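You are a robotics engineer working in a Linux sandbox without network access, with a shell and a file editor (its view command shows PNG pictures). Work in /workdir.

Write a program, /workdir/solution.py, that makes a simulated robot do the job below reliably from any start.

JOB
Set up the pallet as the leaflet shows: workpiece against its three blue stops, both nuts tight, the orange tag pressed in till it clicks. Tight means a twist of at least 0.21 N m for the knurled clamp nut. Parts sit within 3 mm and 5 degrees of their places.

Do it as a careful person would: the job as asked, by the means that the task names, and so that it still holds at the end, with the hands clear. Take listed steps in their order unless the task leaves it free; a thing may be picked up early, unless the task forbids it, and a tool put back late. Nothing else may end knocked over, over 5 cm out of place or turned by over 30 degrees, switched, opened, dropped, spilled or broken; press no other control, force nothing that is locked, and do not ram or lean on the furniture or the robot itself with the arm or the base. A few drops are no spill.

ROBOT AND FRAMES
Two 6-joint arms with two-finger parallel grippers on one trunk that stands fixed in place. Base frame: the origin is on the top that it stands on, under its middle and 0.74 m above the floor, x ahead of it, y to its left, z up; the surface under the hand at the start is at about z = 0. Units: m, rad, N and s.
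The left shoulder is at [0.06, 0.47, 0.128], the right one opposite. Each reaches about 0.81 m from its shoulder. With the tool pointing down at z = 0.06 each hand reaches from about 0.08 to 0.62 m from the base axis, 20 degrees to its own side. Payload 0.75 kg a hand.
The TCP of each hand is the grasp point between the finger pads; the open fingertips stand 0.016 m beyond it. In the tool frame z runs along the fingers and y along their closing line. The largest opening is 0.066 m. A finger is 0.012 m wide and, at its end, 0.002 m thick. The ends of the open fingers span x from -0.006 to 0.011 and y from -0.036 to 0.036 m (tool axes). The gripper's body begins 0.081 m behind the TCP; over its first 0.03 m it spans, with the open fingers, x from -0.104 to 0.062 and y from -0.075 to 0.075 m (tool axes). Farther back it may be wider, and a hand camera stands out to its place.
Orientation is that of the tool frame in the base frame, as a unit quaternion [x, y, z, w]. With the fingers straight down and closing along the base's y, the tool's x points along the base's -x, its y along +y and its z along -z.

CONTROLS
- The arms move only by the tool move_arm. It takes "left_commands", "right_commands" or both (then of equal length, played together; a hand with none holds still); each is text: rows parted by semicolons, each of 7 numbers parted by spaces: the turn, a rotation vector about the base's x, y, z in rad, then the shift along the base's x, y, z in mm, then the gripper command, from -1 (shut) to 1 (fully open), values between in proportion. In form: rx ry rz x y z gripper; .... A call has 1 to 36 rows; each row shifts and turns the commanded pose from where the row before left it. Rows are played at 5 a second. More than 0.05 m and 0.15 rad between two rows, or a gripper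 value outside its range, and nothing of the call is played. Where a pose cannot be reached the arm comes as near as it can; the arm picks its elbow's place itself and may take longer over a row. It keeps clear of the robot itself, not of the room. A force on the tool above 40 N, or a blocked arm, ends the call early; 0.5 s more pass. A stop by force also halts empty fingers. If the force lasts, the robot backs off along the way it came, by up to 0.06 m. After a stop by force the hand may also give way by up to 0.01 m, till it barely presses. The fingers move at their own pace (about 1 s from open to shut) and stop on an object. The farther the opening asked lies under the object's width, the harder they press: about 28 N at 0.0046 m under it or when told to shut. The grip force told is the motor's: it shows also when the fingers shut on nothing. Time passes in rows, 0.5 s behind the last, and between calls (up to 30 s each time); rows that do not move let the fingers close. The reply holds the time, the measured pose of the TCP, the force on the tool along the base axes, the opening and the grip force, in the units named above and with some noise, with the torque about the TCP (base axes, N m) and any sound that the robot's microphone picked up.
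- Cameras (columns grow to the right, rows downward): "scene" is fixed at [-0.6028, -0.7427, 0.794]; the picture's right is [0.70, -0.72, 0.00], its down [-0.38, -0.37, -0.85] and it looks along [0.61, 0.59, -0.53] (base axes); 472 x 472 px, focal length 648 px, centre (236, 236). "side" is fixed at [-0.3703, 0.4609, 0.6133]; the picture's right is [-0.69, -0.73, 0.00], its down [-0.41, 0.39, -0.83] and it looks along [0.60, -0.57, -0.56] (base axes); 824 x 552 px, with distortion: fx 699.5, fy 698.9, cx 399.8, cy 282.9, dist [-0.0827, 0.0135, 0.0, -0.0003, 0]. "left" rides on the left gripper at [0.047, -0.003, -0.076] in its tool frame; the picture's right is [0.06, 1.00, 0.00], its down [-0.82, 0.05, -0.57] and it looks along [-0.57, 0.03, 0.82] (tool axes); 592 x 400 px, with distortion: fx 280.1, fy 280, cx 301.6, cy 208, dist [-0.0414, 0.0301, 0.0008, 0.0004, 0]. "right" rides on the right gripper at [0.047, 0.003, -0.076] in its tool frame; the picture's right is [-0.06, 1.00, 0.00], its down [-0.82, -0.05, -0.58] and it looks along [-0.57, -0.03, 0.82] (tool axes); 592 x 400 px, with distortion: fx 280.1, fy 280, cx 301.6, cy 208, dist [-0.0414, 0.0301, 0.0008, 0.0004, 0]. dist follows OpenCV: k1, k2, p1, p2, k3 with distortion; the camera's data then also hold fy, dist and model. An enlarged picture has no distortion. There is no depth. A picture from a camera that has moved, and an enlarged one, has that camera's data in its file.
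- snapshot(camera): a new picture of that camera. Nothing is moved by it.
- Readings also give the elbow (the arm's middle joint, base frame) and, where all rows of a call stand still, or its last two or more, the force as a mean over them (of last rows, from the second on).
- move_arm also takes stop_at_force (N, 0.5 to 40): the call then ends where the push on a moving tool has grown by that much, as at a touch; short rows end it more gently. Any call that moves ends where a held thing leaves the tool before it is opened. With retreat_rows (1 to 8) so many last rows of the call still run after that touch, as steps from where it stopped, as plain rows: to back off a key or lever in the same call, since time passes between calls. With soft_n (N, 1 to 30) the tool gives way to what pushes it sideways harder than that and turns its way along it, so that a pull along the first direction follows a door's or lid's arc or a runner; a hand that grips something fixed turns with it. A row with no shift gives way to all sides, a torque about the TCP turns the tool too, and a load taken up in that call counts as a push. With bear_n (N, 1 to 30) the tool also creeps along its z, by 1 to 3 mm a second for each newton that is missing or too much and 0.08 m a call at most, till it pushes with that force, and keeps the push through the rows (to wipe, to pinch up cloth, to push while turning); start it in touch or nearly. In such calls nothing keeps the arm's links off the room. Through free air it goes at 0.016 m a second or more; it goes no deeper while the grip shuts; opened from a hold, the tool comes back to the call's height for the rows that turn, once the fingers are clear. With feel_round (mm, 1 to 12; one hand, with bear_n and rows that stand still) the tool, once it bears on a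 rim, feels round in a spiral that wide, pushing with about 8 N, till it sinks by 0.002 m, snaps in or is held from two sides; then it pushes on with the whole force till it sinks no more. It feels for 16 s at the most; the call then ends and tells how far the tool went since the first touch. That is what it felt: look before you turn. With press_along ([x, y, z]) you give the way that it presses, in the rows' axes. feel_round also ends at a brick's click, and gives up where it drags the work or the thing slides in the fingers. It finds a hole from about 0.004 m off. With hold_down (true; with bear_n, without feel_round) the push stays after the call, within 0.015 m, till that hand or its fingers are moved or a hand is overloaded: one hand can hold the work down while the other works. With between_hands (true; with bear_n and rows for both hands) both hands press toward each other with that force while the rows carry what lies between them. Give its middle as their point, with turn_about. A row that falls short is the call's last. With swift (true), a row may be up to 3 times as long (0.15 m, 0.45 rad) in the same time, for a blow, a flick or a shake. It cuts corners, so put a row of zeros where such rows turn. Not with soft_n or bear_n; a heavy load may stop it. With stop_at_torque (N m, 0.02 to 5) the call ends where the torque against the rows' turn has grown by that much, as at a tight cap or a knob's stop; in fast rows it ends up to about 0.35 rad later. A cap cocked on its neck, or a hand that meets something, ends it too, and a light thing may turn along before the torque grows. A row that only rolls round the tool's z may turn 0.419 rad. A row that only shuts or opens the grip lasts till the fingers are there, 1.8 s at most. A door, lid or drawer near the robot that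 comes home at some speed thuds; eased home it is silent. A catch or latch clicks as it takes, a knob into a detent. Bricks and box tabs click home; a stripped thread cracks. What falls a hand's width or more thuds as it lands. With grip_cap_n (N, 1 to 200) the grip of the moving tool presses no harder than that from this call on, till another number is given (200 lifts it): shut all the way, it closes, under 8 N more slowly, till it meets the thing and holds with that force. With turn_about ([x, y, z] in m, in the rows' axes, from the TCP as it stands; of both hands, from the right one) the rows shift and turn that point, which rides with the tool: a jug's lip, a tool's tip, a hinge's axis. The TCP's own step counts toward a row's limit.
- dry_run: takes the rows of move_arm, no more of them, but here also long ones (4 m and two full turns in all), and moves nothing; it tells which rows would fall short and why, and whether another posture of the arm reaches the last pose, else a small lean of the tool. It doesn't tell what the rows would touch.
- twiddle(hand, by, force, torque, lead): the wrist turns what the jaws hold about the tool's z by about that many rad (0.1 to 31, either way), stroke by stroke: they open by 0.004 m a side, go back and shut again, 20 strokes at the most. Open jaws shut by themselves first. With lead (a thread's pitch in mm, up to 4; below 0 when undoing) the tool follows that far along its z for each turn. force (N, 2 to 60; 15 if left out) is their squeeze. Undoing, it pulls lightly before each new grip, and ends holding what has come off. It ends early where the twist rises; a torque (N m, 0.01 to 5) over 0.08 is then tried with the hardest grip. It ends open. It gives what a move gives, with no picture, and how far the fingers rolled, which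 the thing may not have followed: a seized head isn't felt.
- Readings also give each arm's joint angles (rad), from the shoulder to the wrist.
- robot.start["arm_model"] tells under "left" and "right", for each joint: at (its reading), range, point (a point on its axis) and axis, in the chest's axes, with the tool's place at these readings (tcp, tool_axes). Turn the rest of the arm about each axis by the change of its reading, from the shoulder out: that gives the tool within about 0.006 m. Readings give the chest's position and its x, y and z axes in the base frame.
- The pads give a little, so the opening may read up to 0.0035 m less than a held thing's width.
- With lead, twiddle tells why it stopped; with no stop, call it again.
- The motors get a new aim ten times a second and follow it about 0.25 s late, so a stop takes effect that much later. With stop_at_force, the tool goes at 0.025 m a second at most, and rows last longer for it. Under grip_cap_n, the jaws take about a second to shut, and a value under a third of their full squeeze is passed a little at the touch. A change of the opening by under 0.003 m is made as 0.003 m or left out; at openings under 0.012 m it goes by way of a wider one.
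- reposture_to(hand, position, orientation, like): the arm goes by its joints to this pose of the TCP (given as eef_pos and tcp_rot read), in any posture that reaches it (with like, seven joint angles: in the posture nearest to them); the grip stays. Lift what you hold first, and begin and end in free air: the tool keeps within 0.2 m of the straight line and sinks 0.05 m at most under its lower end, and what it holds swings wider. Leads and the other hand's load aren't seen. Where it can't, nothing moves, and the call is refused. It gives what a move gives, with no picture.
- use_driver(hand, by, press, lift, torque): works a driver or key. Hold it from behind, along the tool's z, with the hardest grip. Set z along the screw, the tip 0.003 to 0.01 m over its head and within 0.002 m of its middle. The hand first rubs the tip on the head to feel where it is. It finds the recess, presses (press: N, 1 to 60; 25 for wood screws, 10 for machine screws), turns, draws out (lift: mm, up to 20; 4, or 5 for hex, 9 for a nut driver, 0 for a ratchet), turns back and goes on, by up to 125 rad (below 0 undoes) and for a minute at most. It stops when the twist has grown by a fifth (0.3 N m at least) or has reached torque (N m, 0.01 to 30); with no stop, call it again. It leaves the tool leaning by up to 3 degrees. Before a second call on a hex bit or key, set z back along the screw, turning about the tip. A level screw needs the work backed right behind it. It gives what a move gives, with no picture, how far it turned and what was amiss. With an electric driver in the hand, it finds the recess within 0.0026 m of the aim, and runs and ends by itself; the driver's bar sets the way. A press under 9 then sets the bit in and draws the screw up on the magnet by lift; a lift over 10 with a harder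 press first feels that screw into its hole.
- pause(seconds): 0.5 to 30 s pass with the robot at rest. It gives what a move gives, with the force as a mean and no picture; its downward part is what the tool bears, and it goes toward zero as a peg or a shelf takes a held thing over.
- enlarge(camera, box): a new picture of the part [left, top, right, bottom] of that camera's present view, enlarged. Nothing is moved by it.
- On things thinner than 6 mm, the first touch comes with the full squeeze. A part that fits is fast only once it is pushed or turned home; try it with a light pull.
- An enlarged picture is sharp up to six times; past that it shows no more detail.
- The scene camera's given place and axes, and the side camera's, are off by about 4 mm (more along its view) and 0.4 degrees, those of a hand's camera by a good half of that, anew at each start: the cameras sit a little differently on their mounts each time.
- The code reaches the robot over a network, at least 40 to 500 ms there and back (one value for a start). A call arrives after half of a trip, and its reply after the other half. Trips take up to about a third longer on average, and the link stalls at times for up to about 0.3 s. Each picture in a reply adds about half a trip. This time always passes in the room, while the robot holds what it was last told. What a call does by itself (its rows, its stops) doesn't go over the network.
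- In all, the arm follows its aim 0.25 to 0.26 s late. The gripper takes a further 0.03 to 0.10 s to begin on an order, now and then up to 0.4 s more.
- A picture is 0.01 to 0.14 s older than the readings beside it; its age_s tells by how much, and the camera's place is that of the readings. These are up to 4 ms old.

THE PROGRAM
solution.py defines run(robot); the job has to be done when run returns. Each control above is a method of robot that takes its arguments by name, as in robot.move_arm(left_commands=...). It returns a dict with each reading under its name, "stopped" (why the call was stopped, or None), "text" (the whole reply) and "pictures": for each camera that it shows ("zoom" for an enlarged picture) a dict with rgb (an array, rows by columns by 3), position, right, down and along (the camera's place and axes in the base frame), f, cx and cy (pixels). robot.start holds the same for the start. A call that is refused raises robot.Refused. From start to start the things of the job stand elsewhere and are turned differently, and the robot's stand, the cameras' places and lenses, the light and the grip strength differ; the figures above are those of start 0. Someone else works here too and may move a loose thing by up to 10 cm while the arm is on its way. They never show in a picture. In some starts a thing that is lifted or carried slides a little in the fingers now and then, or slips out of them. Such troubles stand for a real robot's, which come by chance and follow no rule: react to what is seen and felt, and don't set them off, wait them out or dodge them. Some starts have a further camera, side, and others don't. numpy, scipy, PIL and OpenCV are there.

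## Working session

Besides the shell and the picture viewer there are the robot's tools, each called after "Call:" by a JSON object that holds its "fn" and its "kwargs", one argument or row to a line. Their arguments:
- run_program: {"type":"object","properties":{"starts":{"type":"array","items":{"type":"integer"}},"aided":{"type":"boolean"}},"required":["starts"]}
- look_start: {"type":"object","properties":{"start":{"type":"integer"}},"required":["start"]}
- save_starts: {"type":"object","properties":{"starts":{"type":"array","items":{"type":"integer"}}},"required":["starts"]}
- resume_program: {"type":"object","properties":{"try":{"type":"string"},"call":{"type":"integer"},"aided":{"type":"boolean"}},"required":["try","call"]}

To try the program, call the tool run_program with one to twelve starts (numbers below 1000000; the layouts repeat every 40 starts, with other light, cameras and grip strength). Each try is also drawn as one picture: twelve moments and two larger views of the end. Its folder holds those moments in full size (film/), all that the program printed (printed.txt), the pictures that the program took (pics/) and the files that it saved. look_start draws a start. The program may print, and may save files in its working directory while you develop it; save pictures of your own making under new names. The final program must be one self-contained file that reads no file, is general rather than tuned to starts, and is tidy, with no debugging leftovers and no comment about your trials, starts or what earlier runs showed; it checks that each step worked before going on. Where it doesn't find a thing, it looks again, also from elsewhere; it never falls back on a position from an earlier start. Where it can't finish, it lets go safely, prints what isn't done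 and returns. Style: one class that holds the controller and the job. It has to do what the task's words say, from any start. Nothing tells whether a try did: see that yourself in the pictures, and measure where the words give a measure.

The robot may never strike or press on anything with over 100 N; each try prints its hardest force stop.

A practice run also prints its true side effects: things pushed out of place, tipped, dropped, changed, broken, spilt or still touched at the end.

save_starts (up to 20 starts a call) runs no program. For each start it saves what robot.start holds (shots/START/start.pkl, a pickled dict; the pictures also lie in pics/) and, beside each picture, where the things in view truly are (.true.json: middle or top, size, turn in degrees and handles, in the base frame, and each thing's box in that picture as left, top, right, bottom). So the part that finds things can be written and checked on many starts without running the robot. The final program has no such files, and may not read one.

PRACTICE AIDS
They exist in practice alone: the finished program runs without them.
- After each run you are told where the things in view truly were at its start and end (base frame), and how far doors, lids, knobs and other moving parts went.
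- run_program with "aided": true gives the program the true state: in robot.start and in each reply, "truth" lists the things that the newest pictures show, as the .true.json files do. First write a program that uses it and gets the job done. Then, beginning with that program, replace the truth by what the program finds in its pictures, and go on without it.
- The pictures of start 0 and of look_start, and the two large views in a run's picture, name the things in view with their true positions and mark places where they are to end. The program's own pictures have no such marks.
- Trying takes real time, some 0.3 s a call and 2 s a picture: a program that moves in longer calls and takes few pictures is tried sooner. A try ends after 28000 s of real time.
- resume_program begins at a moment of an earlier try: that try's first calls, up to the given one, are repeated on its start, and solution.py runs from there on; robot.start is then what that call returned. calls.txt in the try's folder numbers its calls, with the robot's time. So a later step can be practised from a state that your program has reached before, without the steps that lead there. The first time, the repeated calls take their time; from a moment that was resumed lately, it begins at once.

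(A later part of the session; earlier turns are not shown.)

```bash
cd /workdir; cat src/m9_steps.py
```

```text
    # ------------------------------------------------------------ choosing grasps

    def rate(self, arm, tools, widths, part):
        """What each tool pose costs for its lean and its lack of room; infinite if it can't be."""
        tilt, cost = angle_between(tools[:, :3, 2], -Z), np.full(len(tools), np.inf)
        widths = np.broadcast_to(widths, len(tools))
        for width in np.unique(widths):
            index = np.nonzero((widths == width) & (tilt < 52 * DEG)
                               & (abs(tools[:, 2, 1]) < 0.35))[0]
            hand, as_read = gripping_hand(width), forward(arm.plain, joints_for(arm.links, tools[index]))
            room = np.minimum(self.free_room(arm, tools[index], hand, self.things(part), 12.0),
                              clearance(hand, as_read, self.body) - 4)
            index, room = index[room > 0.7], room[room > 0.7]
            ease = np.min([self.ease(arm, poses) for poses in (
                tools[index], raised(tools[index], 45), backed(tools[index], 45))], axis=0)
            cost[index] = np.where(ease < 0, np.inf, 0.06 / (abs(ease) + 0.02) + 5 / room + (
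                tilt[index] / (25 * DEG)) ** 2 + 10 * abs(tools[index, 2, 1]))
        sight = carry(inverse(self.pallet.pose) @ tools, SIGHT_LINE)
        cost += 2.5 * (distance_to(self.pallet.model.pieces[1:], sight).min(axis=1) < 6)
        return cost + sum(20 * resembles(barred, tools, 15 * DEG, 45) for barred in arm.barred)

    def whim(self, step, count):
        """Chance costs, so that a step that has failed is not tried the same way again."""
        return self.dice.uniform(0, 0.01 + min(step.tries, 3), count)

    def placing_costs(self, arm, part, step):
        """For each grasp, what it costs to put the part in its place with it. A grasp that won't
        do is charged for a further handover, the more the less it points along the part."""
        grasps = part.model.grasps
        least = np.full(len(grasps.kinds), np.inf)
        np.minimum.at(least, grasps.kinds, self.rate(
            arm, raised(self.pallet.pose @ step.place, step.drop) @ grasps.poses, grasps.widths, part))
        return grasps.costs + np.minimum(least[grasps.kinds],
                                         DETOUR_COST + 2 * angle_between(grasps.poses[:, :3, 2], -Z))

    def meeting(self, giver, grasps):
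        """The cost and the pose of a part at which two hands can both have their grasps on it."""
        frames = pose(Rotation.from_quat(self.dice.normal(size=(6000, 4))).as_matrix(),
                      self.dice.uniform(*MEETING_ROOM, (6000, 3)))
        ease, arms = np.full(len(frames), 0.5), (giver, self.other(giver))
        for arm, grasp in zip(arms, grasps):
            for back in (0, 60):
                ease = np.minimum(ease, self.ease(arm, frames @ backed(grasp, back)))
                frames, ease = frames[ease > 0.08], ease[ease > 0.08]
        if not len(frames):
            return np.inf, None
        joints = [joints_for(arm.links, frames @ grasp) for arm, grasp in zip(arms, grasps)]
        links = [link_points(arm.links, angles) for arm, angles in zip(arms, joints)]
        cost = 0.2 / ease + (frames[:, 2, 3] - 120) / 100 + abs(np.array(joints)[..., 3]).sum(0) / 3
        cost[norm(links[0][:, None] - links[1][:, :, None], axis=-1).min(axis=(1, 2)) < 130] = np.inf
        for k in np.argsort(cost)[:20]:
            if all(self.free_room(arm, backed(frames[k] @ grasp, [0, 60]), hand_shape(FULL_GAP),
                                  self.things(giver.held), 30.0).min() > 25 for arm, grasp in zip(arms, grasps)):
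                return cost[k], frames[k]
        return np.inf, None

    def takeover(self, giver, model, grasp, width, costs):
        """The best way for the other hand to take a part that is held with this grasp."""
        grasps, best = model.grasps, Record(cost=np.inf)
        index = np.nonzero(angle_between(grasps.poses[:, :3, 2], grasp[:3, 2]) > 55 * DEG)[0]
        index = index[np.argsort(costs[index], kind="stable")[:600]]
        room = np.zeros(len(index))
        for own in np.unique(grasps.widths):
            alike = grasps.widths[index] == own
            room[alike] = room_between(grasps.poses[index[alike]], own, grasp, width)
        index, totals = index[room > 2], (costs[index] + 12 / (room + 1e-6))[room > 2]
        hand = Record(model=hand_shape(round(width)), pose=grasp)
        totals += [6 * hidden(carry(backed(tool, 20), LENS_PLACE), model.points, [hand]).mean()
                   for tool in grasps.poses[index]]
        for k in np.argsort(totals)[:8]:
            if totals[k] + 1 < best.cost:
                cost, frame = self.meeting(giver, (grasp, grasps.poses[index[k]]))
                if totals[k] + cost < best.cost:
                    best = Record(cost=totals[k] + cost, meeting=frame,
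                                  grasp=grasps.poses[index[k]], width=grasps.widths[index[k]])
        return best

    def choose_grasp(self, parts, step):
        """The part, arm and grasp that lead to the place most easily, by a handover if need be."""
        model, options = parts[0].model, []
        placing = {arm.name: self.placing_costs(arm, parts[0], step) for arm in self.arms}
        for part in parts:
            for arm in self.arms:
                taking = self.rate(arm, part.pose @ model.grasps.poses, model.grasps.widths, part)
                taking += self.whim(step, len(taking))
                order = np.argsort(taking)
                for k in order[np.unique(model.grasps.kinds[order], return_index=True)[1]]:
                    options.append(Record(part=part, arm=arm, grasp=model.grasps.poses[k],
                                          width=model.grasps.widths[k], cost=taking[k] + placing[arm.name][k],
                                          taking=taking[k] + model.grasps.costs[k] + HANDOVER_COST))
        best = min(options, key=lambda option: option.cost)
        for option in sorted(options, key=lambda option: option.taking)[:10]:
            costs = placing[self.other(option.arm).name]
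            if option.taking + costs.min() + 2 < best.cost:
                option.cost = option.taking + self.takeover(option.arm, model, option.grasp,
                                                            option.width, costs).cost
                best = min(best, option, key=lambda option: option.cost)
        return best if np.isfinite(best.cost) else self.pinch(parts[0])

    def pinch(self, part):
        """A grasp at whatever angle, good enough to lift a part out of a tight spot."""
        yaw, lean, aside, depth = self.dice.uniform((-np.pi, -0.6, -1, 1.5), (np.pi, 0.6, 1, 6),
                                                    (2500, 4)).T
        model, axis = part.model, X if part.model.flat else Z
        aside *= max(np.ptp(model.points @ axis) / 2 - 5, 0)
        tools = tool_pose(carry(part.pose, model.centre + np.outer(aside, axis)), yaw, lean)
        tools = tools @ shift(np.outer(depth, Z) - FINGERTIP)
        points = self.dice.permutation(model.edges.points)[:900]
        x, y, z = np.moveaxis(carry(inverse(tools) @ part.pose, points) - FINGERTIP, -1, 0)
        between = np.array([abs(x - 1) < 7 - 0.3 * z, abs(x - 1) < 2]) & (z < 0)
        low, high = np.where(between, y, 99).min(axis=2), np.where(between, y, -99).max(axis=2)
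        (spans, cores), tools = high - low, tools @ along(Y, (low + high)[0] / 2)
        widths = np.clip(2 * np.round(spans / 2), 8, 60)
        costs = np.array([self.rate(arm, tools, widths, part) for arm in self.arms])
        costs += np.where((cores > 8) & (spans < 61),
                          abs(aside) / 5 + 12 / depth + spans - cores, np.inf)
        if np.isinf(costs.min()):
            self.lose(part)
            self.clutter.append(part)
            raise Mishap(f"no way to take what looks like a {model.name}")
        arm, k = np.unravel_index(costs.argmin(), costs.shape)
        return Record(part=part, arm=self.arms[arm], grasp=inverse(part.pose) @ tools[k],
                      width=widths[k], cost=np.inf)

    def placement(self, arm, step):
        """The cost of the best way to set the held part in its place, and the part's pose then."""
        places = step.place @ about(Z, np.arange(0, 360, 360 if arm.held.model.flat else 10) * DEG)
        costs = self.rate(arm, raised(self.pallet.pose @ places, step.drop + 1.5) @ inverse(arm.hold),
                          arm.width, arm.held)
        best = np.argmin(costs + self.whim(step, len(costs)))
        return costs[best], places[best]

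    def stance(self, tools, width, part):
        """The arm that is best at one of these tool poses, and that pose."""
        costs = np.array([self.rate(arm, tools, width, part) for arm in self.arms])
        if np.isinf(costs.min()):
            raise Mishap(f"no way to reach the {part.model.name}")
        arm, index = np.unravel_index(costs.argmin(), costs.shape)
        self.park(self.other(self.arms[arm]))
        return self.arms[arm], tools[index]

    # ------------------------------------------------------------ taking

    def opening(self, arm, tool, width, part):
        """An opening that shares the room round the part between both sides of the fingers."""
        room = self.free_room(arm, tool[None], gripping_hand(width), self.surroundings(arm, part), 12.0)[0]
        return min(width + 7 + np.clip(2 * room - 4, 0, 9), FULL_GAP)

    def grip(self, arm, part, grasp, width, give=5):
        """Brings the open fingers round the part, looking on the way, and shuts them on it."""
        giver = self.other(arm) if self.other(arm).held is part else None
        if giver:
            spread = stiffness([0.05, 0.05, 1e-3, 4, 4, 4], part.pose)
        else:
            spread = stiffness([1e-3, 1e-3, 0.1, 3, 3, 0.3])
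        spread += stiffness([9, 9, 9 if part.model.flat else 1e-3, 99, 99, 99], part.pose)
        opening = self.opening(arm, part.pose @ grasp, width, part)
        self.set_grip(arm, opening)
        self.travel(arm, backed(part.pose @ grasp, 55 if giver else 45))
        for back in (20, 0):
            if not self.refit(arm, part, spread):
                if not giver:
                    self.lose(part)
                raise Mishap(f"the {part.model.name} is not where it was")
            if giver:
                giver.hold = inverse(giver.tool) @ part.pose
            self.glide(arm, backed(part.pose @ grasp, back))
        self.settle(arm, part.pose @ grasp, 0.8)
        self.set_grip(arm, 0)
        LOG('grip', arm.name, part.model.name, width, arm.gap, opening)
        if not max(width - give, 5) < arm.gap < width + 2:
            self.set_grip(arm, opening)
            part.sure = False
            raise Mishap(f"the {part.model.name} is not in the grip")
        arm.held, arm.hold, arm.width = part, inverse(arm.tool) @ part.pose, width
        arm.hold[1, 3] -= carry(arm.hold @ grasp, FINGERTIP)[1]

    def see_hold(self, arm):
        """Sees how the part sits in the fingers, and tells whether that could be made out. One
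        that has swung or slid is sought there."""
        part = arm.held
        if arm.gap < 5:
            self.lose(part)
            raise Mishap(f"the {part.model.name} has slipped out")
        view = self.look(arm, carry(part.pose, part.model.points))
        spread = stiffness([0.01, 0.02, 0.01, 2, 1.5, 1.5], arm.tool) + stiffness(
            [9, 9, 9 if part.model.flat else 1e-3, 99, 99, 99], part.pose)
        if not self.refit(arm, part, spread, view):
            view, tips = self.look(arm), arm.tool @ shift(FINGERTIP - 5 * Z)
            guesses = tips @ about(Y, np.arange(-90, 91, 10) * DEG) @ inverse(tips) @ arm.tool @ arm.hold
            part.pose = seek(part.model, guesses, np.array([0.03, 0.03, 0.03, 4, 4, 4]), [view],
                             [view.labels])
            if not self.refit(arm, part, stiffness([0.05, 0.15, 0.05, 3, 2, 3], arm.tool)):
                part.pose = arm.tool @ arm.hold
                return False
        arm.hold = inverse(arm.tool) @ part.pose
        LOG('hold', arm.hold[:3, 3], arm.hold[:3, 2])
        return True

    def check_hold(self, arm):
        if not self.see_hold(arm):
            raise Mishap(f"the {arm.held.model.name} is not to be made out in the fingers")

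    def let_go(self, arm):
        """Opens the fingers, undoes any spring of the arm, and backs out."""
        part, arm.held, tool = arm.held, None, arm.tool
        self.set_grip(arm, self.opening(arm, tool, arm.width, part))
        self.settle(arm, tool, 1.5)
        self.glide(arm, backed(arm.tool, 35), trust=0.5)

    def fetch(self, step):
        """Picks up a part for the step, one that is astray on the pallet first, and tells the
        arm that has it; or None if such a part is in its place already."""
        for _ in range(6):
            parts = self.find(step.name)
            astray = [part for part in parts if rests_on(part, self.pallet)]
            for part in astray:
                if part.sure and sits_right(step, inverse(self.pallet.pose) @ part.pose):
                    step.part = part
                    return None
            choice = None if all(part.sure for part in astray) else Record(part=astray[0])
            choice = choice or self.choose_grasp(astray or parts, step)
            if not choice.part.sure:
                self.look_closely(heart(choice.part), choice.part)
                continue
            LOG('choice', choice.arm.name, round(choice.cost, 1), choice.grasp[:3, 2:].T, (choice.part.pose @ choice.grasp)[:3, 2:].T)
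            arm, makeshift = choice.arm, np.isinf(choice.cost)
            self.park(self.other(arm))
            self.grip(arm, choice.part, choice.grasp, choice.width, 40 if makeshift else 5)
            self.glide(arm, raised(arm.tool, 40), trust=0.5)
            if not makeshift:
                self.check_hold(arm)
                return arm
            self.put_down(arm)
        raise Mishap(f"can't get hold of a {step.name}")

    def hand_over(self, giver, way):
        part, taker = giver.held, self.other(giver)
        LOG('handover', round(way.cost, 1), way.meeting[:3, 3], way.grasp[:3, 2:].T)
        self.park(taker)
        self.travel(giver, way.meeting @ inverse(giver.hold))
        self.check_hold(giver)
        self.grip(taker, part, way.grasp, way.width)
        self.let_go(giver)
        self.park(giver)
        self.check_hold(taker)
        return taker

    def put_down(self, arm):
        """Sets what the hand holds down on a free spot of the bench, and sees how it lies."""
        part, hand, things = arm.held, hand_shape(FULL_GAP), self.things(arm.held)
        low = arm.tool if arm.tool[2, 2] < -np.cos(40 * DEG) else swung(arm.tool, -Z)
        height = low[2, 3] + 2 - min(lowest(hand, low), lowest(part.model, low @ arm.hold))
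        spots = self.dice.uniform((20, -380, -np.pi), (340, 380, np.pi), (1200, 3))
        tools = pose(about(Z, spots[:, 2])[:, :3, :3] @ low[:3, :3], at_height(spots[:, :2], height))
        room = np.min([clearance(hand, tools, things, 45.0), 150 * self.ease(arm, tools),
                       clearance(part.model, tools @ arm.hold, things, 45.0),
                       150 * self.ease(arm, raised(tools, 50))], axis=0)
        tool = tools[room.argmax()]
        LOG('putdown', tool[:3, 3], room.max())
        self.park(self.other(arm))
        self.travel(arm, raised(tool, 45))
        with suppress(Mishap):
            self.glide(arm, tool, pace=0.2, trust=0, stop_at_force=12)
        self.let_go(arm)
        self.look_closely(carry(tool, FINGERTIP), part)

    # ------------------------------------------------------------ fitting

    def hover(self, arm, place, rim, offset=np.zeros(3)):
        """Brings the held part to just above the rim; tells the tool's pose at the part's place."""
        lead_in = -rim * Z * (rim == 12)
        for height in (7, 3):
            seat = carry(self.pallet_as_seen(arm) @ place, lead_in)
            goal = shift(seat + offset - carry(arm.held.pose, lead_in)) @ arm.tool
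            self.settle(arm, raised(goal, rim + height), height / 6)
        return goal

    def bring(self, arm, place, rim):
        """Carries the held part high over its place, looks, and brings it down upright."""
        self.park(self.other(arm))
        self.travel(arm, raised(self.pallet.pose @ place @ inverse(arm.hold),
                                max(rim + 35, STUD_TOP + 15 - place[2, 3])))
        self.check_hold(arm)
        goal = self.pallet_as_seen(arm) @ place @ inverse(arm.hold)
        if norm(step_between(arm.tool, goal)[:3]) > 8 * DEG:
            raise Mishap(f"the {arm.held.model.name} has swung in the fingers")
        self.travel(arm, raised(goal, rim + 14))

    def probe(self, arm, touch):
        """Pushes down lightly from the touch for as long as it gives; tells how deep that went."""
        aim = -1.0
        for _ in range(4):
            before = arm.tool[2, 3]
            self.bear(arm, raised(touch, aim), 7)
            depth = (touch - arm.tool)[2, 3]
            LOG('peck', arm.held.model.name, (arm.tool - touch)[:3, 3], self.reply[arm.name + "_ft_force"])
            if depth > 5.5 or before - arm.tool[2, 3] < 1.2:
                break
            aim = -depth - 0.5
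        return depth

    def insert(self, arm, step, place):
        """Gets the held part into its hole or onto its stud, trying a little aside if it balks."""
        self.bring(arm, place, step.rim)
        for aside in ((0, 0), (0, 0), (1, 0), (-1, 0), (0, 1), (0, -1)):
            goal = self.hover(arm, place, step.rim, arm.tool[:3, :2] @ aside * [1, 1, 0])
            if self.probe(arm, raised(goal, step.rim)) > min(5.5, step.rim - step.drop - 2):
                self.glide(arm, raised(goal, step.drop), pace=0.2, trust=0)
                self.see_hold(arm)
                LOG('down', (arm.tool - goal)[:3, 3], angle_between(arm.held.pose[:3, 2], Z) / DEG, self.reply[arm.name + "_ft_force"])
                if arm.held.pose[2, 2] > np.cos(10 * DEG) and (
                        arm.held.pose - self.pallet.pose @ place)[2, 3] < step.rim - 3:
                    return
                break
            self.glide(arm, raised(goal, step.rim + 8), trust=0.5)
            self.check_hold(arm)
            if arm.held.pose[2, 2] < np.cos(4 * DEG):
                break
        raise Mishap(f"the {step.name} won't go in")

    def lay_in(self, arm, place):
        """Lowers the workpiece beside its stops, slides it against them and sets it on the pads."""
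        inward = self.pallet.pose[:3, :3] @ [-1, 1, 0]
        self.bring(arm, shift([3, -3, 0]) @ place, 18)
        goal = shift(3 * inward) @ self.hover(arm, shift([3, -3, 0]) @ place, 0)
        self.glide(arm, raised(shift(2.5 * inward) @ goal, 1.5), pace=0.1, trust=0)
        self.glide(arm, raised(shift(2.5 * inward) @ goal, -2), pace=0.1, trust=0)

    def inspect(self, arm, part, step, above=0.0):
        """The pose, in the pallet's frame, of a part that should be so far above its place."""
        pallet = self.pallet_as_seen(arm)
        part.pose = raised(pallet @ step.place, above)
        loose = [1e-3, 1e-3, 0.05, 2, 2, 0.3] if part.model.flat else [0.01, 0.01, 1e-3, 0.3, 0.3, 3]
        if not self.refit(arm, part, stiffness(loose, part.pose)):
            self.lose(part)
            raise Mishap(f"the {step.name} is not in its place")
        found = inverse(pallet) @ part.pose
        part.pose = self.pallet.pose @ found
        LOG('misfit', step.name, step_between(step.place, found) * [57, 57, 57, 1, 1, 1])
        return found

    def height_of(self, step):
        return (step.part.pose - self.pallet.pose @ step.place)[2, 3]

    def fit_part(self, step):
        arm = next((arm for arm in self.arms if arm.held), None) or self.fetch(step)
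        if arm is None:
            return
        for _ in range(3):
            cost, place = self.placement(arm, step)
            if cost < 7:
                break
            way = self.takeover(arm, arm.held.model, inverse(arm.hold), arm.width,
                                self.placing_costs(self.other(arm), arm.held, step))
            if cost <= way.cost + HANDOVER_COST:
                break
            arm = self.hand_over(arm, way)
            cost = np.inf
        if np.isinf(cost):
            self.put_down(arm)
            raise Mishap(f"no way to fit the {step.name} as it was held")
        part = arm.held
        LOG('placing', arm.name, round(cost, 1), (self.pallet.pose @ place @ inverse(arm.hold))[:3, :3:2].T)
        self.clicked = False
        if step.name == "workpiece":
            self.lay_in(arm, place)
        else:
            self.insert(arm, step, place)
        self.let_go(arm)
        if not sits_right(step, self.inspect(arm, part, step, step.proud)):
            part.sure = False
            raise Mishap(f"the {step.name} does not sit right")
        step.part = part

    def swing_room(self, arm, part):
        """Tool poses over the nut, from the start to the end of the longest stroke there is
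        room for."""
        joints = np.tile(joints_for(arm.links, tool_pose(carry(part.pose, 22 * Z), 0)), (29, 1))
        joints[:, 5] = np.linspace(-2.7, 2.7, 29) * arm.plain.mirror
        tools = forward(arm.links, joints)
        free = np.min([self.free_room(arm, raised(tools, -lower), hand_shape(40), self.things(part), 5.0)
                       for lower in (0, (part.pose[2, 3] - PALLET_TOP) - 55)], axis=0) > 3
        free &= clearance(hand_shape(40), tools, self.body + [self.leaflet]) > 12
        return max(np.split(tools[free], np.nonzero(np.diff(np.nonzero(free)[0]) > 1)[0] + 1), key=len)

    def tighten(self, step):
        """Runs the nut down its stud stroke by stroke, till it takes the full torque."""
        part = step.part
        arm, tools = max(((arm, self.swing_room(arm, part)) for arm in self.arms[::-1]),
                         key=lambda way: len(way[1]))
        if len(tools) < 6:
            raise Mishap("no room to turn the nut")
        stroke = (len(tools) - 1) * 5.4 / 28
        LOG('stroke', arm.name, stroke)
        self.park(self.other(arm))
        arm.grip = 40
        self.travel(arm, raised(tools[0], 20))
        twists = [0.0]
        while len(twists) < 80 / stroke:
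            self.inspect(arm, part, step, self.height_of(step))
            over = pose(tools[0, :3, :3], carry(part.pose, 22 * Z))
            if angle_between(arm.tool[:3, 2], -Z) > 1.5 * DEG or arm.tool[2, 3] > over[2, 3] + 5:
                self.glide(arm, over)
            self.settle(arm, over, 1.0)
            start = arm.joints[5]
            twists.append(self.turn_nut(arm, stroke, snug=twists[-1] > 0.18))
            self.set_grip(arm, 40)
            turned_by = (arm.joints[5] - start) * arm.plain.mirror
            part.pose = raised(part.pose, -min(THREAD_LEAD * turned_by, max(self.height_of(step), 0)))
            if twists[-1] > AMPLE_TWIST or sorted(twists)[-2] > LEAST_TWIST:
                self.glide(arm, backed(arm.tool, 30), trust=0.5)
                if self.inspect(arm, part, step, self.height_of(step))[2, 3] < step.place[2, 3] + 2:
                    return
                raise Mishap("the nut binds before it is down")
            self.settle(arm, over, 2.0)
            self.roll(arm, -turned_by)
        raise Mishap("the nut won't come tight")

    def turn_nut(self, arm, stroke, snug):
        """One stroke: swift while the nut runs free, then in small steps till the twist is ample
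        or the fingers slide off. Tells the greatest twist."""
        self.set_grip(arm, 0)
        if arm.gap < 20:
            raise Mishap("the nut is not in the grip")
        start, end, most = arm.tool, arm.joints[5] * arm.plain.mirror + stroke, 0.0
        if not snug:
            self.send(arm, [raised(arm.command, -THREAD_LEAD * stroke)])
            try:
                self.roll(arm, stroke, stop_at_torque=0.15)
            except Mishap:
                LOG('snug', self.reply['stopped'])
                if "torque" not in str(self.reply["stopped"]):
                    raise
        for _ in range(14):
            if (most > AMPLE_TWIST or arm.joints[5] * arm.plain.mirror > end - 0.08
                    or norm((arm.tool - start)[:2, 3]) > 8):
                break
            self.roll(arm, 0.1)
            most = max(most, -np.dot(self.reply[arm.name + "_ft_torque"], arm.reading[:3, 2]))
            LOG('twist', round(-np.dot(self.reply[arm.name + "_ft_torque"], arm.reading[:3, 2]), 2), arm.joints[5].round(3), (arm.tool - start)[:3, 3], self.reply[arm.name + "_ft_force"], round(arm.gap, 1))
        return most

    def press_home(self, step):
        """Pushes on the tag with shut fingers, harder and harder, till it clicks."""
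        part = step.part
        yaw, lean = grid(np.arange(0, 360, 15), (-20, -10, 0, 10, 20)).T * DEG
        tips = shift([-3.5, 0, -FINGERTIP[2]])
        arm, tool = self.stance(tool_pose(carry(part.pose, 14 * Z), yaw, lean) @ tips, 16, part)
        arm.grip = 23
        self.travel(arm, raised(tool, 30))
        self.inspect(arm, part, step, self.height_of(step))
        touch = pose(tool[:3, :3], carry(part.pose, 14 * Z)) @ tips
        self.set_grip(arm, 0)
        self.glide(arm, raised(touch, 8))
        self.settle(arm, raised(touch, 3), 1.0)
        for force in (16, 22, 28, 34):
            self.bear(arm, touch, force)
            LOG('press', force, (arm.tool - touch)[:3, 3], self.reply[arm.name + "_ft_force"], extra(self.reply))
            if self.clicked:
                break
        self.glide(arm, raised(touch, 30), trust=0.5)
        self.set_grip(arm, 23)
        if self.inspect(arm, part, step)[2, 3] > 4.5 or not self.clicked:
            raise Mishap("the tag won't click home")

    # ------------------------------------------------------------ the job

    def recover(self, step):
        """Gets the hands back into free air. A part is put down if it is unclear how it is held,
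        or if the step fails time after time; then its place gets a fresh look."""
        self.read(self.robot.pause(seconds=1))
        for arm in sorted(self.arms, key=lambda arm: bool(arm.held)):
            if not arm.held and arm.grip < arm.gap - 3:
                self.set_grip(arm, min(arm.gap + 8, FULL_GAP))
            goal = raised(arm.tool, 45) if arm.held else backed(arm.tool, 45)
            hand, things = hand_shape(round(arm.gap)), self.surroundings(arm, arm.held)
            near = min(clearance(hand, arm.tool, things, 30.0)[0], lowest(hand, arm.tool) - 30) < 30
            if near and self.ease(arm, goal) > -0.1 and clearance(hand, goal, things)[0] > 0:
                self.glide(arm, goal)
            if not arm.held:
                self.park(arm)
            elif not self.see_hold(arm) or step.tries % 3 == 0:
                self.put_down(arm)
                self.look_closely((self.pallet.pose @ step.place)[:3, 3], None)

    def carry_out(self, step):
        """One step. Before the pads get covered, and at the end, all on the pallet is checked."""
        if not self.parts:
            self.survey()
        if step.part is None:
            self.fit_part(step)
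        if step.name == "nut":
            self.tighten(step)
        if step.name == "tag":
            self.press_home(step)
        step.done = True
        following = self.next_step()
        if following is None or following.name == "workpiece":
            self.search(self.pallet.pose[:3, 3], 70)

    def next_step(self):
        return next((step for step in self.steps if not step.done), None)

    def work(self):
        """Does the steps in their order, each till it has worked or its tries are used up."""
        troubles = Mishap, ValueError, self.robot.Refused
        while (step := self.next_step()) and step.tries < TRIES_PER_STEP:
            try:
                self.carry_out(step)
                MARK(self, 'done ' + step.name)
            except troubles as trouble:
                print(f"{step.name}: {trouble}")
                MARK(self, 'mishap ' + str(trouble) + ('' if isinstance(trouble, Mishap) else traceback.format_exc()[-600:]))
                step.tries += 1
                try:
                    self.recover(step)
                except troubles as trouble:
                    print(f"{step.name}: {trouble}")
                    LOG('further ' + str(trouble) + ('' if isinstance(trouble, Mishap) else traceback.format_exc()[-600:]))
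        for arm in self.arms:
            if arm.held:
                with suppress(*troubles):
                    self.put_down(arm)
            with suppress(*troubles):
                self.park(arm)
        undone = [step.name for step in self.steps if not step.done]
        print("Not done: " + ", ".join(undone) if undone else "The pallet is set up.")
```

```bash
cd /workdir; cat src/m8_job.py
```

```text
# ---------------------------------------------------------------- the controller and the job

PARKED = np.array([0.4, 0.03, 1.25, 0, 1.85, 0])
ZONES = {"left": ((10, 320), (50, 300)), "right": ((10, 320), (-360, -140))}
MIDDLE = ((80, 250), (-130, 50))
MEETING_ROOM = (160, -140, 110), (300, 140, 250)
HANDOVER_COST, DETOUR_COST = 3.0, 14.0
THREAD_LEAD = 1.5 / (2 * np.pi)  # for each radian
AMPLE_TWIST, LEAST_TWIST = 0.34, 0.28  # N m as read, which includes 0.05 of the wrist's friction
TRIES_PER_STEP = 14


class PalletJob:
    """Drives both arms and sets up the pallet."""

    def __init__(self, robot):
        self.robot, self.dice, self.clicked = robot, np.random.default_rng(0), False
        self.arms = [Record(name=name, plain=linkage(mirror), links=linkage(mirror), held=None,
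                            grip=FULL_GAP, way=np.zeros(6), bias=np.zeros(3), sightings=[],
                            tints=[], barred=[], home=forward(linkage(mirror), PARKED))
                     for name, mirror in (("left", -1), ("right", 1))]
        self.read(robot.start)
        for arm in self.arms:
            picture = robot.start["pictures"][arm.name]
            arm.lens = pose((inverse(arm.reading) @ camera_of(picture))[:3, :3],
                            LENS_PLACE * [1, arm.plain.mirror, 1])
            arm.focal, arm.centre = picture["f"], np.array([picture["cx"], picture["cy"]])
            arm.command = tool_pose(arm.reading[:3, 3] + 8 * Z, 0)
        self.body, self.models = robot_body(), part_shapes()
        self.leaflet = Record(model=leaflet_shape(720), pose=along(X, 310))
        self.pallet, self.pallet_model, self.trays = None, pallet_shape(), []
        self.parts, self.clutter, self.last_seen, self.unsearched = [], [], {}, []
        self.steps = [Record(**vars(step), part=None, done=False, tries=0) for step in STEPS]

    # ------------------------------------------------------------ what is where

    def read(self, reply):
        self.reply = reply
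        self.clicked |= any(word in str(reply.get("heard")) for word in ("snap", "click"))
        for arm in self.arms:
            turned_as = forward(arm.plain, np.delete(reply[arm.name + "_joint angles"], 2))
            self.note(arm, pose(turned_as[:3, :3],
                                np.array(reply[arm.name + "_eef_pos"]) * 1000 + arm.bias))
            arm.gap = reply[arm.name + "_finger_gap"] * 1000

    @staticmethod
    def note(arm, reading):
        arm.reading, arm.joints = reading, joints_for(arm.plain, reading)
        arm.tool = forward(arm.links, arm.joints)
        if arm.held:
            arm.held.pose = arm.tool @ arm.hold

    def other(self, arm):
        return self.arms[arm is self.arms[0]]

    def tall_things(self):
        return [self.body[0], self.leaflet]

    def boards(self):
        return self.trays + [self.pallet] * bool(self.pallet)

    def things(self, *but):
        things = self.body + [self.leaflet] + self.boards() + self.parts + self.clutter
        return [thing for thing in things if all(thing is not left_out for left_out in but)]

    def surroundings(self, arm, *but):
        other = self.other(arm)
        return self.things(*but) + [Record(model=hand_shape(round(other.gap)), pose=other.tool)]

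    def loose_parts(self):
        return [part for part in self.parts if all(part is not step.part for step in self.steps)]

    def lose(self, part):
        """Notes that the part is no longer where it was thought to be."""
        self.parts = [known for known in self.parts if known is not part]
        self.last_seen[part.model.name] = heart(part)
        self.unsearched.append(part.model.name)
        LOG('lost', part.model.name, heart(part))
        for arm in self.arms:
            arm.held = None if arm.held is part else arm.held
        for step in self.steps:
            if step.part is part:
                step.part, step.done = None, False

    def move_pallet(self, frame):
        for part in [step.part for step in self.steps if step.part] + [self.pallet]:
            part.pose = frame @ inverse(self.pallet.pose) @ part.pose

    def free_room(self, arm, tools, hand, things, enough):
        """For each tool pose, how far the hand stays from the things; below 0 if out of reach."""
        room = np.minimum(lowest(hand, tools), enough)
        room[self.ease(arm, tools) < 0] = -1
        fair = room > 0
        room[fair] = np.minimum(room[fair], clearance(hand, tools[fair], things, enough))
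        return room

    def ease(self, arm, tools):
        return leeway(arm.links, joints_for(arm.links, tools), self.tall_things())

    # ------------------------------------------------------------ moving

    def send(self, arm, commands, most_turn=0.149, **options):
        """Plays one row for each commanded pose."""
        for first in range(0, len(commands), 36):
            rows = []
            for command in commands[first:first + 36]:
                step = step_between(arm.command, command)
                step /= max(1, norm(step[:3]) / most_turn, norm(step[3:]) / 49)
                arm.command = nudged(arm.command, step)
                rows.append(" ".join(f"{value:.6f}" for value in (*step, arm.grip / 33 - 1)))
            self.read(self.robot.move_arm(**{arm.name + "_commands": ";".join(rows)}, **options))
            barred = "out of reach" in self.reply["text"]
            arm.barred += [arm.tool] * barred
            if barred or self.reply["stopped"]:
                arm.command = aim_for(arm.plain, arm.joints)
                raise Mishap(f"{arm.name} arm: {self.reply['stopped'] or 'out of reach'}")

    def play(self, arm, path, pace=1.0, trust=1.0, **options):
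        """Takes the arm along a path of joint angles, allowing for its sag and friction. In free
        air, where it ends tells how far off its command is."""
        steps = step_between(forward(arm.plain, path[:-1]), forward(arm.plain, path[1:]))
        marks = np.r_[0, np.cumsum(np.maximum(norm(steps[:, :3], axis=1) / 0.13,
                                              norm(steps[:, 3:], axis=1) / 42))] / pace
        shares = [1.0] if marks[-1] < 0.25 else [0.5] + [1] * int(marks[-1]) + [0.5, 0.15]
        commands, turned_at = [], arm.joints
        for mark_now in np.cumsum(shares) / np.sum(shares) * marks[-1]:
            joints = np.array([np.interp(mark_now, marks, column) for column in path.T])
            moved = abs(joints - turned_at) > 0.0012
            arm.way = np.where(moved, np.sign(joints - turned_at), arm.way)
            turned_at = np.where(moved, joints, turned_at)
            commands.append(aim_for(arm.plain, joints, arm.way))
        self.send(arm, commands + commands[-1:] * (2 if pace < 1 else 1), **options)
        error = step_between(arm.command, aim_for(arm.plain, arm.joints, arm.way))
        if trust and (norm(error[:3]) > 0.25 or norm(error[3:]) > 35):
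            raise Mishap(f"the {arm.name} arm fell short")
        arm.command = nudged(arm.command, error * trust)

    def glide(self, arm, goal, pace=0.5, trust=0.8, **options):
        """A short straight move."""
        self.play(arm, joints_for(arm.links, straight(arm.tool, goal, 6)), pace, trust, **options)

    def settle(self, arm, goal, slack=0.6):
        """Shifts the tool to the goal's position, without turning it."""
        for attempt in range(6):
            miss = goal[:3, 3] - arm.tool[:3, 3]
            if norm(miss * [1, 1, 0.4]) < slack + attempt / 20:
                break
            self.glide(arm, shift(miss) @ arm.tool, trust=0.6)
            if norm(np.multiply(self.reply[arm.name + "_ft_force"], (1, 1, 0.8))) > 13:
                raise Mishap(f"something is in the way of the {arm.name} hand")

    def bear(self, arm, touch, force):
        """Goes on to where it expects a touch, and pushes straight down there with the force."""
        joints = joints_for(arm.links, touch)
        pushing = joints + lead_for(arm.links, joints, -force * Z)
        self.play(arm, np.array([arm.joints, joints, pushing]), pace=0.12, trust=0)

    def roll(self, arm, angle, pace=0.41, **options):
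        """Turns the tool about its own axis by the wrist's last joint alone."""
        angles = np.linspace(0, angle, 2 + int(abs(angle) / pace))
        self.send(arm, list(arm.command @ about(Z, np.r_[angles[1:], angle, angle])), 0.418, **options)

    def set_grip(self, arm, gap):
        arm.grip = gap
        self.send(arm, [arm.command])

    def route(self, arm, goal):
        """A path of joint angles to the goal that keeps clear of all things, or None."""
        hand, things = hand_shape(round(max(arm.gap, arm.grip))), self.surroundings(arm, arm.held)
        low = 110 if arm.held and clearance(arm.held.model, arm.held.pose, things)[0] < 1 else 0
        for attempt, height in enumerate([low, 110, 150, 200] + [low, 110, 150] * 20):
            first, last = (raised(end, max(height - end[2, 3], 0)) for end in (arm.tool, goal))
            start, end = joints_for(arm.links, np.array([first, last]))
            drawn_in = self.dice.uniform(0, 0.7) * (attempt % 2)
            detour = self.dice.normal((0, -drawn_in, drawn_in - 0.25, 0, 0.1, 0), 0.15) * (attempt > 3)
            shares = np.linspace(0, 1, 30)[:, None]
            path = np.vstack([joints_for(arm.links, straight(arm.tool, first, 5)),
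                              start + (end - start) * shares + detour * np.sin(np.pi * shares),
                              joints_for(arm.links, straight(last, goal, 5))])
            ease, tools = leeway(arm.links, path, self.tall_things()), forward(arm.links, path)
            if ease.min() > min(ease[0], ease[-1], 0) - 0.01:
                floor = 0 if self.parts else 90
                room = np.minimum(clearance(hand, tools, things), lowest(hand, tools) - floor)
                if arm.held:
                    room = np.minimum(room, clearance(arm.held.model, tools @ arm.hold, things))
                ends = [norm(tools[:, :3, 3] - tools[k, :3, 3], axis=1) / 5 + room[k] for k in (0, -1)]
                if room[-1] > -1 and np.all(room > np.minimum(np.minimum(*ends), 18 - attempt / 7) - 3):
                    return path
        return None

    def travel(self, arm, goal):
        path = self.route(arm, goal)
        if path is None:
            raise Mishap(f"no clear way for the {arm.name} arm")
        self.play(arm, path)

    def park(self, arm):
        if norm(step_between(arm.tool, arm.home) * np.repeat([100, 1], 3)) > 30:
            self.travel(arm, arm.home)

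    # ------------------------------------------------------------ looking

    def look(self, arm, points=None):
        """A view from the hand's camera, enlarged round the points if any are given."""
        if points is None:
            picture = self.robot.snapshot(camera=arm.name)["pictures"][arm.name]
        else:
            pixels, depth = project(self.outlook(arm, arm.tool), points)
            size = np.array([592, 400])
            half = size / 2 * np.clip(max(*np.ptp(pixels, axis=0) / size * 1.3, 45 / depth.mean()),
                                      0.2, 1)
            middle = np.clip((pixels.min(axis=0) + pixels.max(axis=0)) / 2, half, size - half)
            picture = self.robot.enlarge(camera=arm.name, box=[
                int(edge) for edge in np.r_[middle - half, middle + half]])["pictures"]["zoom"]
        view = view_of(picture, arm.tints, points is not None)
        reading = view.pose @ inverse(arm.lens)
        arm.bias = arm.bias + (reading - arm.reading)[:3, 3] / 3
        self.note(arm, reading)
        view.arm, view.joints, view.pose = arm, arm.joints, self.outlook(arm, arm.tool).pose
        view.labels[covered(view, arm.tool, hand_shape(round(arm.gap)).pieces[:4], 0.012)] = HIDDEN
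        return view

    @staticmethod
    def outlook(arm, tool):
        """What the hand's camera would have before it with the tool at this pose."""
        return Record(pose=tool @ arm.links.mount @ arm.lens, focal=arm.focal, centre=arm.centre)

    def viewpoints(self, arm, targets, count, distance):
        """Tool poses from which the targets are seen well and from many sides, in a short round."""
        yaw, slant, far = self.dice.uniform((-np.pi, 15 * DEG, 0.85), (np.pi, 45 * DEG, 1.2),
                                            (700, 3)).T
        sight = np.c_[np.sin(slant) * np.cos(yaw), np.sin(slant) * np.sin(yaw), -np.cos(slant)]
        eyes = targets[self.dice.integers(len(targets), size=700)] - sight * far[:, None] * distance
        tools = tool_pose(eyes, yaw, 18 * DEG - slant) @ shift(-arm.lens[:3, 3])
        tools = tools[lowest(hand_shape(FULL_GAP), tools) > (80 if self.parts else 115)]
        tools = tools[self.ease(arm, tools) > 0.1]
        tools = tools[self.free_room(arm, tools, hand_shape(FULL_GAP), self.things(), 35.0) > 30]
        cameras = self.outlook(arm, tools).pose
        local = carry(inverse(cameras), targets)
        across, down = np.moveaxis(local[..., :2] / np.maximum(local[..., 2:], 1), -1, 0)
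        worth = ((abs(across) < 0.95) & (down > -0.66) & (down < np.where(abs(across) < 0.2, 0.2, -0.26))
                 ) * np.minimum(1, distance * 1.1 / norm(local, axis=-1)) ** 2
        rays, wanted, chosen = unit(targets - cameras[:, None, :3, 3]), worth.copy(), []
        for _ in range(min(count, len(tools))):
            best = np.argmax(wanted.sum(axis=1))
            alike = np.exp(-(angle_between(rays, rays[best]) / 0.6) ** 2)
            wanted *= 1 - worth[best] * (0.4 + 0.6 * alike)
            wanted[best] = 0
            chosen.append(tools[best])
        return sorted(chosen, key=lambda tool: -np.copysign(1, arm.joints[5])
                      * joints_for(arm.links, tool)[5])

    def tour(self, arm, targets, count, distance=240):
        """Views of the targets from many sides."""
        self.park(self.other(arm))
        views, arm.grip = [], FULL_GAP
        for tool in self.viewpoints(arm, targets, count, distance):
            path = self.route(arm, tool)
            if path is not None:
                self.play(arm, path)
                views.append(self.look(arm))
        return views

    def refit(self, arm, part, spread, view=None):
        """Corrects the part's pose by a close look, and tells whether it fits the picture."""
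        view = view or self.look(arm, carry(part.pose, part.model.points))
        expected, scale = part.pose, view.focal / project(view, heart(part))[1]
        for firmness, reaches in ((spread + stiffness([1e-3] * 3 + [99] * 3), (3.5, 2.5, 1.5, 1)),
                                  (spread, (0.9, 0.7, 0.5, 0.5))):
            fit([view], [part], [(part, expected, firmness)], self.surroundings(arm, part),
                [max(2, round(reach * scale)) for reach in reaches])
        part.agreement = agreement(part, [view], [view.labels])
        LOG('refit', part.model.name, round(part.support, 2), round(part.agreement, 2), round(part.shown / scale),
            step_between(expected, part.pose) * [57, 57, 57, 1, 1, 1])
        return part.support > 0.45 and part.support + part.agreement > 0.25

    def pallet_as_seen(self, arm):
        """The pallet's pose as this arm's camera has it from here."""
        view, seen = self.look(arm), Record(model=self.pallet.model, pose=self.pallet.pose)
        fit([view], [seen], [(seen, seen.pose, stiffness([0.01] * 3 + [3] * 3))],
            self.things(self.pallet), (8, 4, 2, 2))
        LOG('pallet', round(seen.support, 2), round(seen.shown), step_between(self.pallet.pose, seen.pose) * [57, 57, 57, 1, 1, 1])
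        if seen.support < 0.55:
            seen = pallet_in(view, self.pallet_model)
        if seen is None or not resembles(self.pallet.pose, seen.pose, 45 * DEG):
            raise Mishap("the pallet is not where it was")
        if norm((seen.pose - self.pallet.pose)[:2, 3]) > 2:
            self.move_pallet(levelled(seen.pose, PALLET_TOP))
        return seen.pose

    # ------------------------------------------------------------ finding

    def sight_pallet(self, view, seen):
        """Notes where the camera truly was, from the pose at which it has seen the pallet."""
        true = Record(**{**vars(view), "pose": self.pallet.pose @ inverse(seen) @ view.pose})
        firmness = fit([true], [self.pallet], [(true, true.pose, stiffness([0.05] * 3 + [20] * 3))],
                       reaches=(2,))
        doubt = 3 * np.linalg.inv(firmness) + np.diag(np.repeat([0.0005, 0.3], 3) ** 2)
        view.arm.sightings.append((view.joints, true.pose,
                                   np.linalg.cholesky(np.linalg.inv(doubt)).T))

    def find_pallet(self, views):
        """Finds the pallet where most views agree that it is, and learns how the arms are off."""
        found = [(view, seen.pose) for view in views if (seen := pallet_in(view, self.pallet_model))]
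        frames = np.array([frame for _, frame in found])
        for view, frame in sorted(found, key=lambda pair: -resembles(pair[1], frames).sum()):
            self.pallet = self.pallet or Record(model=self.pallet_model,
                                                pose=levelled(frame, PALLET_TOP))
            if resembles(self.pallet.pose, frame):
                self.sight_pallet(view, frame)
        if min(len(arm.sightings) for arm in self.arms) < 3:
            raise Mishap("the pallet was not seen well enough")
        self.pallet.pose = calibrate(self.arms) @ self.pallet.pose
        for arm in self.arms:
            self.note(arm, arm.reading)
        for view in views:
            view.pose = self.outlook(view.arm, forward(view.arm.links, view.joints)).pose

    def survey(self):
        """Looks over the bench with both hands, and finds all that is on it."""
        views, self.pallet, self.trays = [], None, []
        for arm in self.arms:
            arm.sightings = []
            views += self.tour(arm, patch(MIDDLE), 5) + self.tour(arm, patch(ZONES[arm.name]), 7)
        self.park(self.arms[1])
        self.find_pallet(views)
        scene = view_of(self.robot.snapshot(camera="scene")["pictures"]["scene"], [])
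        self.leaflet = find_leaflet(views + [scene]) or self.leaflet
        trays = [find_tray(model, side, views) for model, side in zip(tray_shapes(), (1, -1))]
        self.trays = [tray for tray in trays if tray]
        self.add_parts(views)
        self.views = views

    def add_parts(self, views):
        names = [step.name for step in self.steps]
        for part in self.parts:
            names.remove(part.model.name)
        for part in find_parts([self.models[name] for name in names], views, self.things(),
                               PALLET_TOP + STUD_TOP if self.parts else 50):
            part.pose, part.sure = rested(part, self.boards()), part.pose[2, 2] > 0.99
            self.parts.append(part)
            LOG('found', part.model.name, heart(part), part.pose[:3, 2], round(part.support, 2), round(part.agreement, 2))

    def search(self, centre, reach, doubted=None):
        """Looks over a square of the bench and brings the list of parts up to date."""
        targets = patch(np.clip([centre[:2] - reach, centre[:2] + reach], *BENCH).T)
        views, count = [], 4 + reach // 40
        for arm in sorted(self.arms, key=lambda arm: arm.plain.mirror * centre[1]):
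            near = targets[targets[:, 1] * arm.plain.mirror < 60]
            if len(near) > 8 and (len(views) < 3 or reach > 150):
                views += self.tour(arm, near, count, 190 if reach < 50 else 240)
        if not views:
            raise Mishap("no place to look from")
        for part in self.parts:
            showing = [views[k] for k in views_on(heart(part), views, self.things(part))]
            if part is doubted or len(showing) > 1 and agreement(
                    part, showing, [view.labels for view in showing]) < -0.2:
                self.lose(part)
        self.add_parts(views)
        names = [part.model.name for part in self.parts]
        self.unsearched = [name for name in self.unsearched
                           if names.count(name) < [step.name for step in STEPS].count(name)]

    def look_closely(self, centre, doubted):
        """Finds out from several sides how a part lies."""
        self.search(centre, 15, doubted)
        for part in self.loose_parts():
            part.sure |= norm(heart(part) - centre) < 40

    def find(self, name):
        """The loose parts of this name. If none is known, it looks for them, ever more widely.
        What was lost lately is sought first, as it may lie in the way."""
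        while self.unsearched:
            self.search(self.last_seen[self.unsearched.pop()], 110)
        for reach in (0, 220, 450):
            if reach:
                self.search(self.last_seen.get(name, BENCH.mean(axis=0)), reach)
            parts = [part for part in self.loose_parts() if part.model.name == name]
            if parts:
                return parts
        self.clutter = []
        raise Mishap(f"no {name} is to be seen")
```

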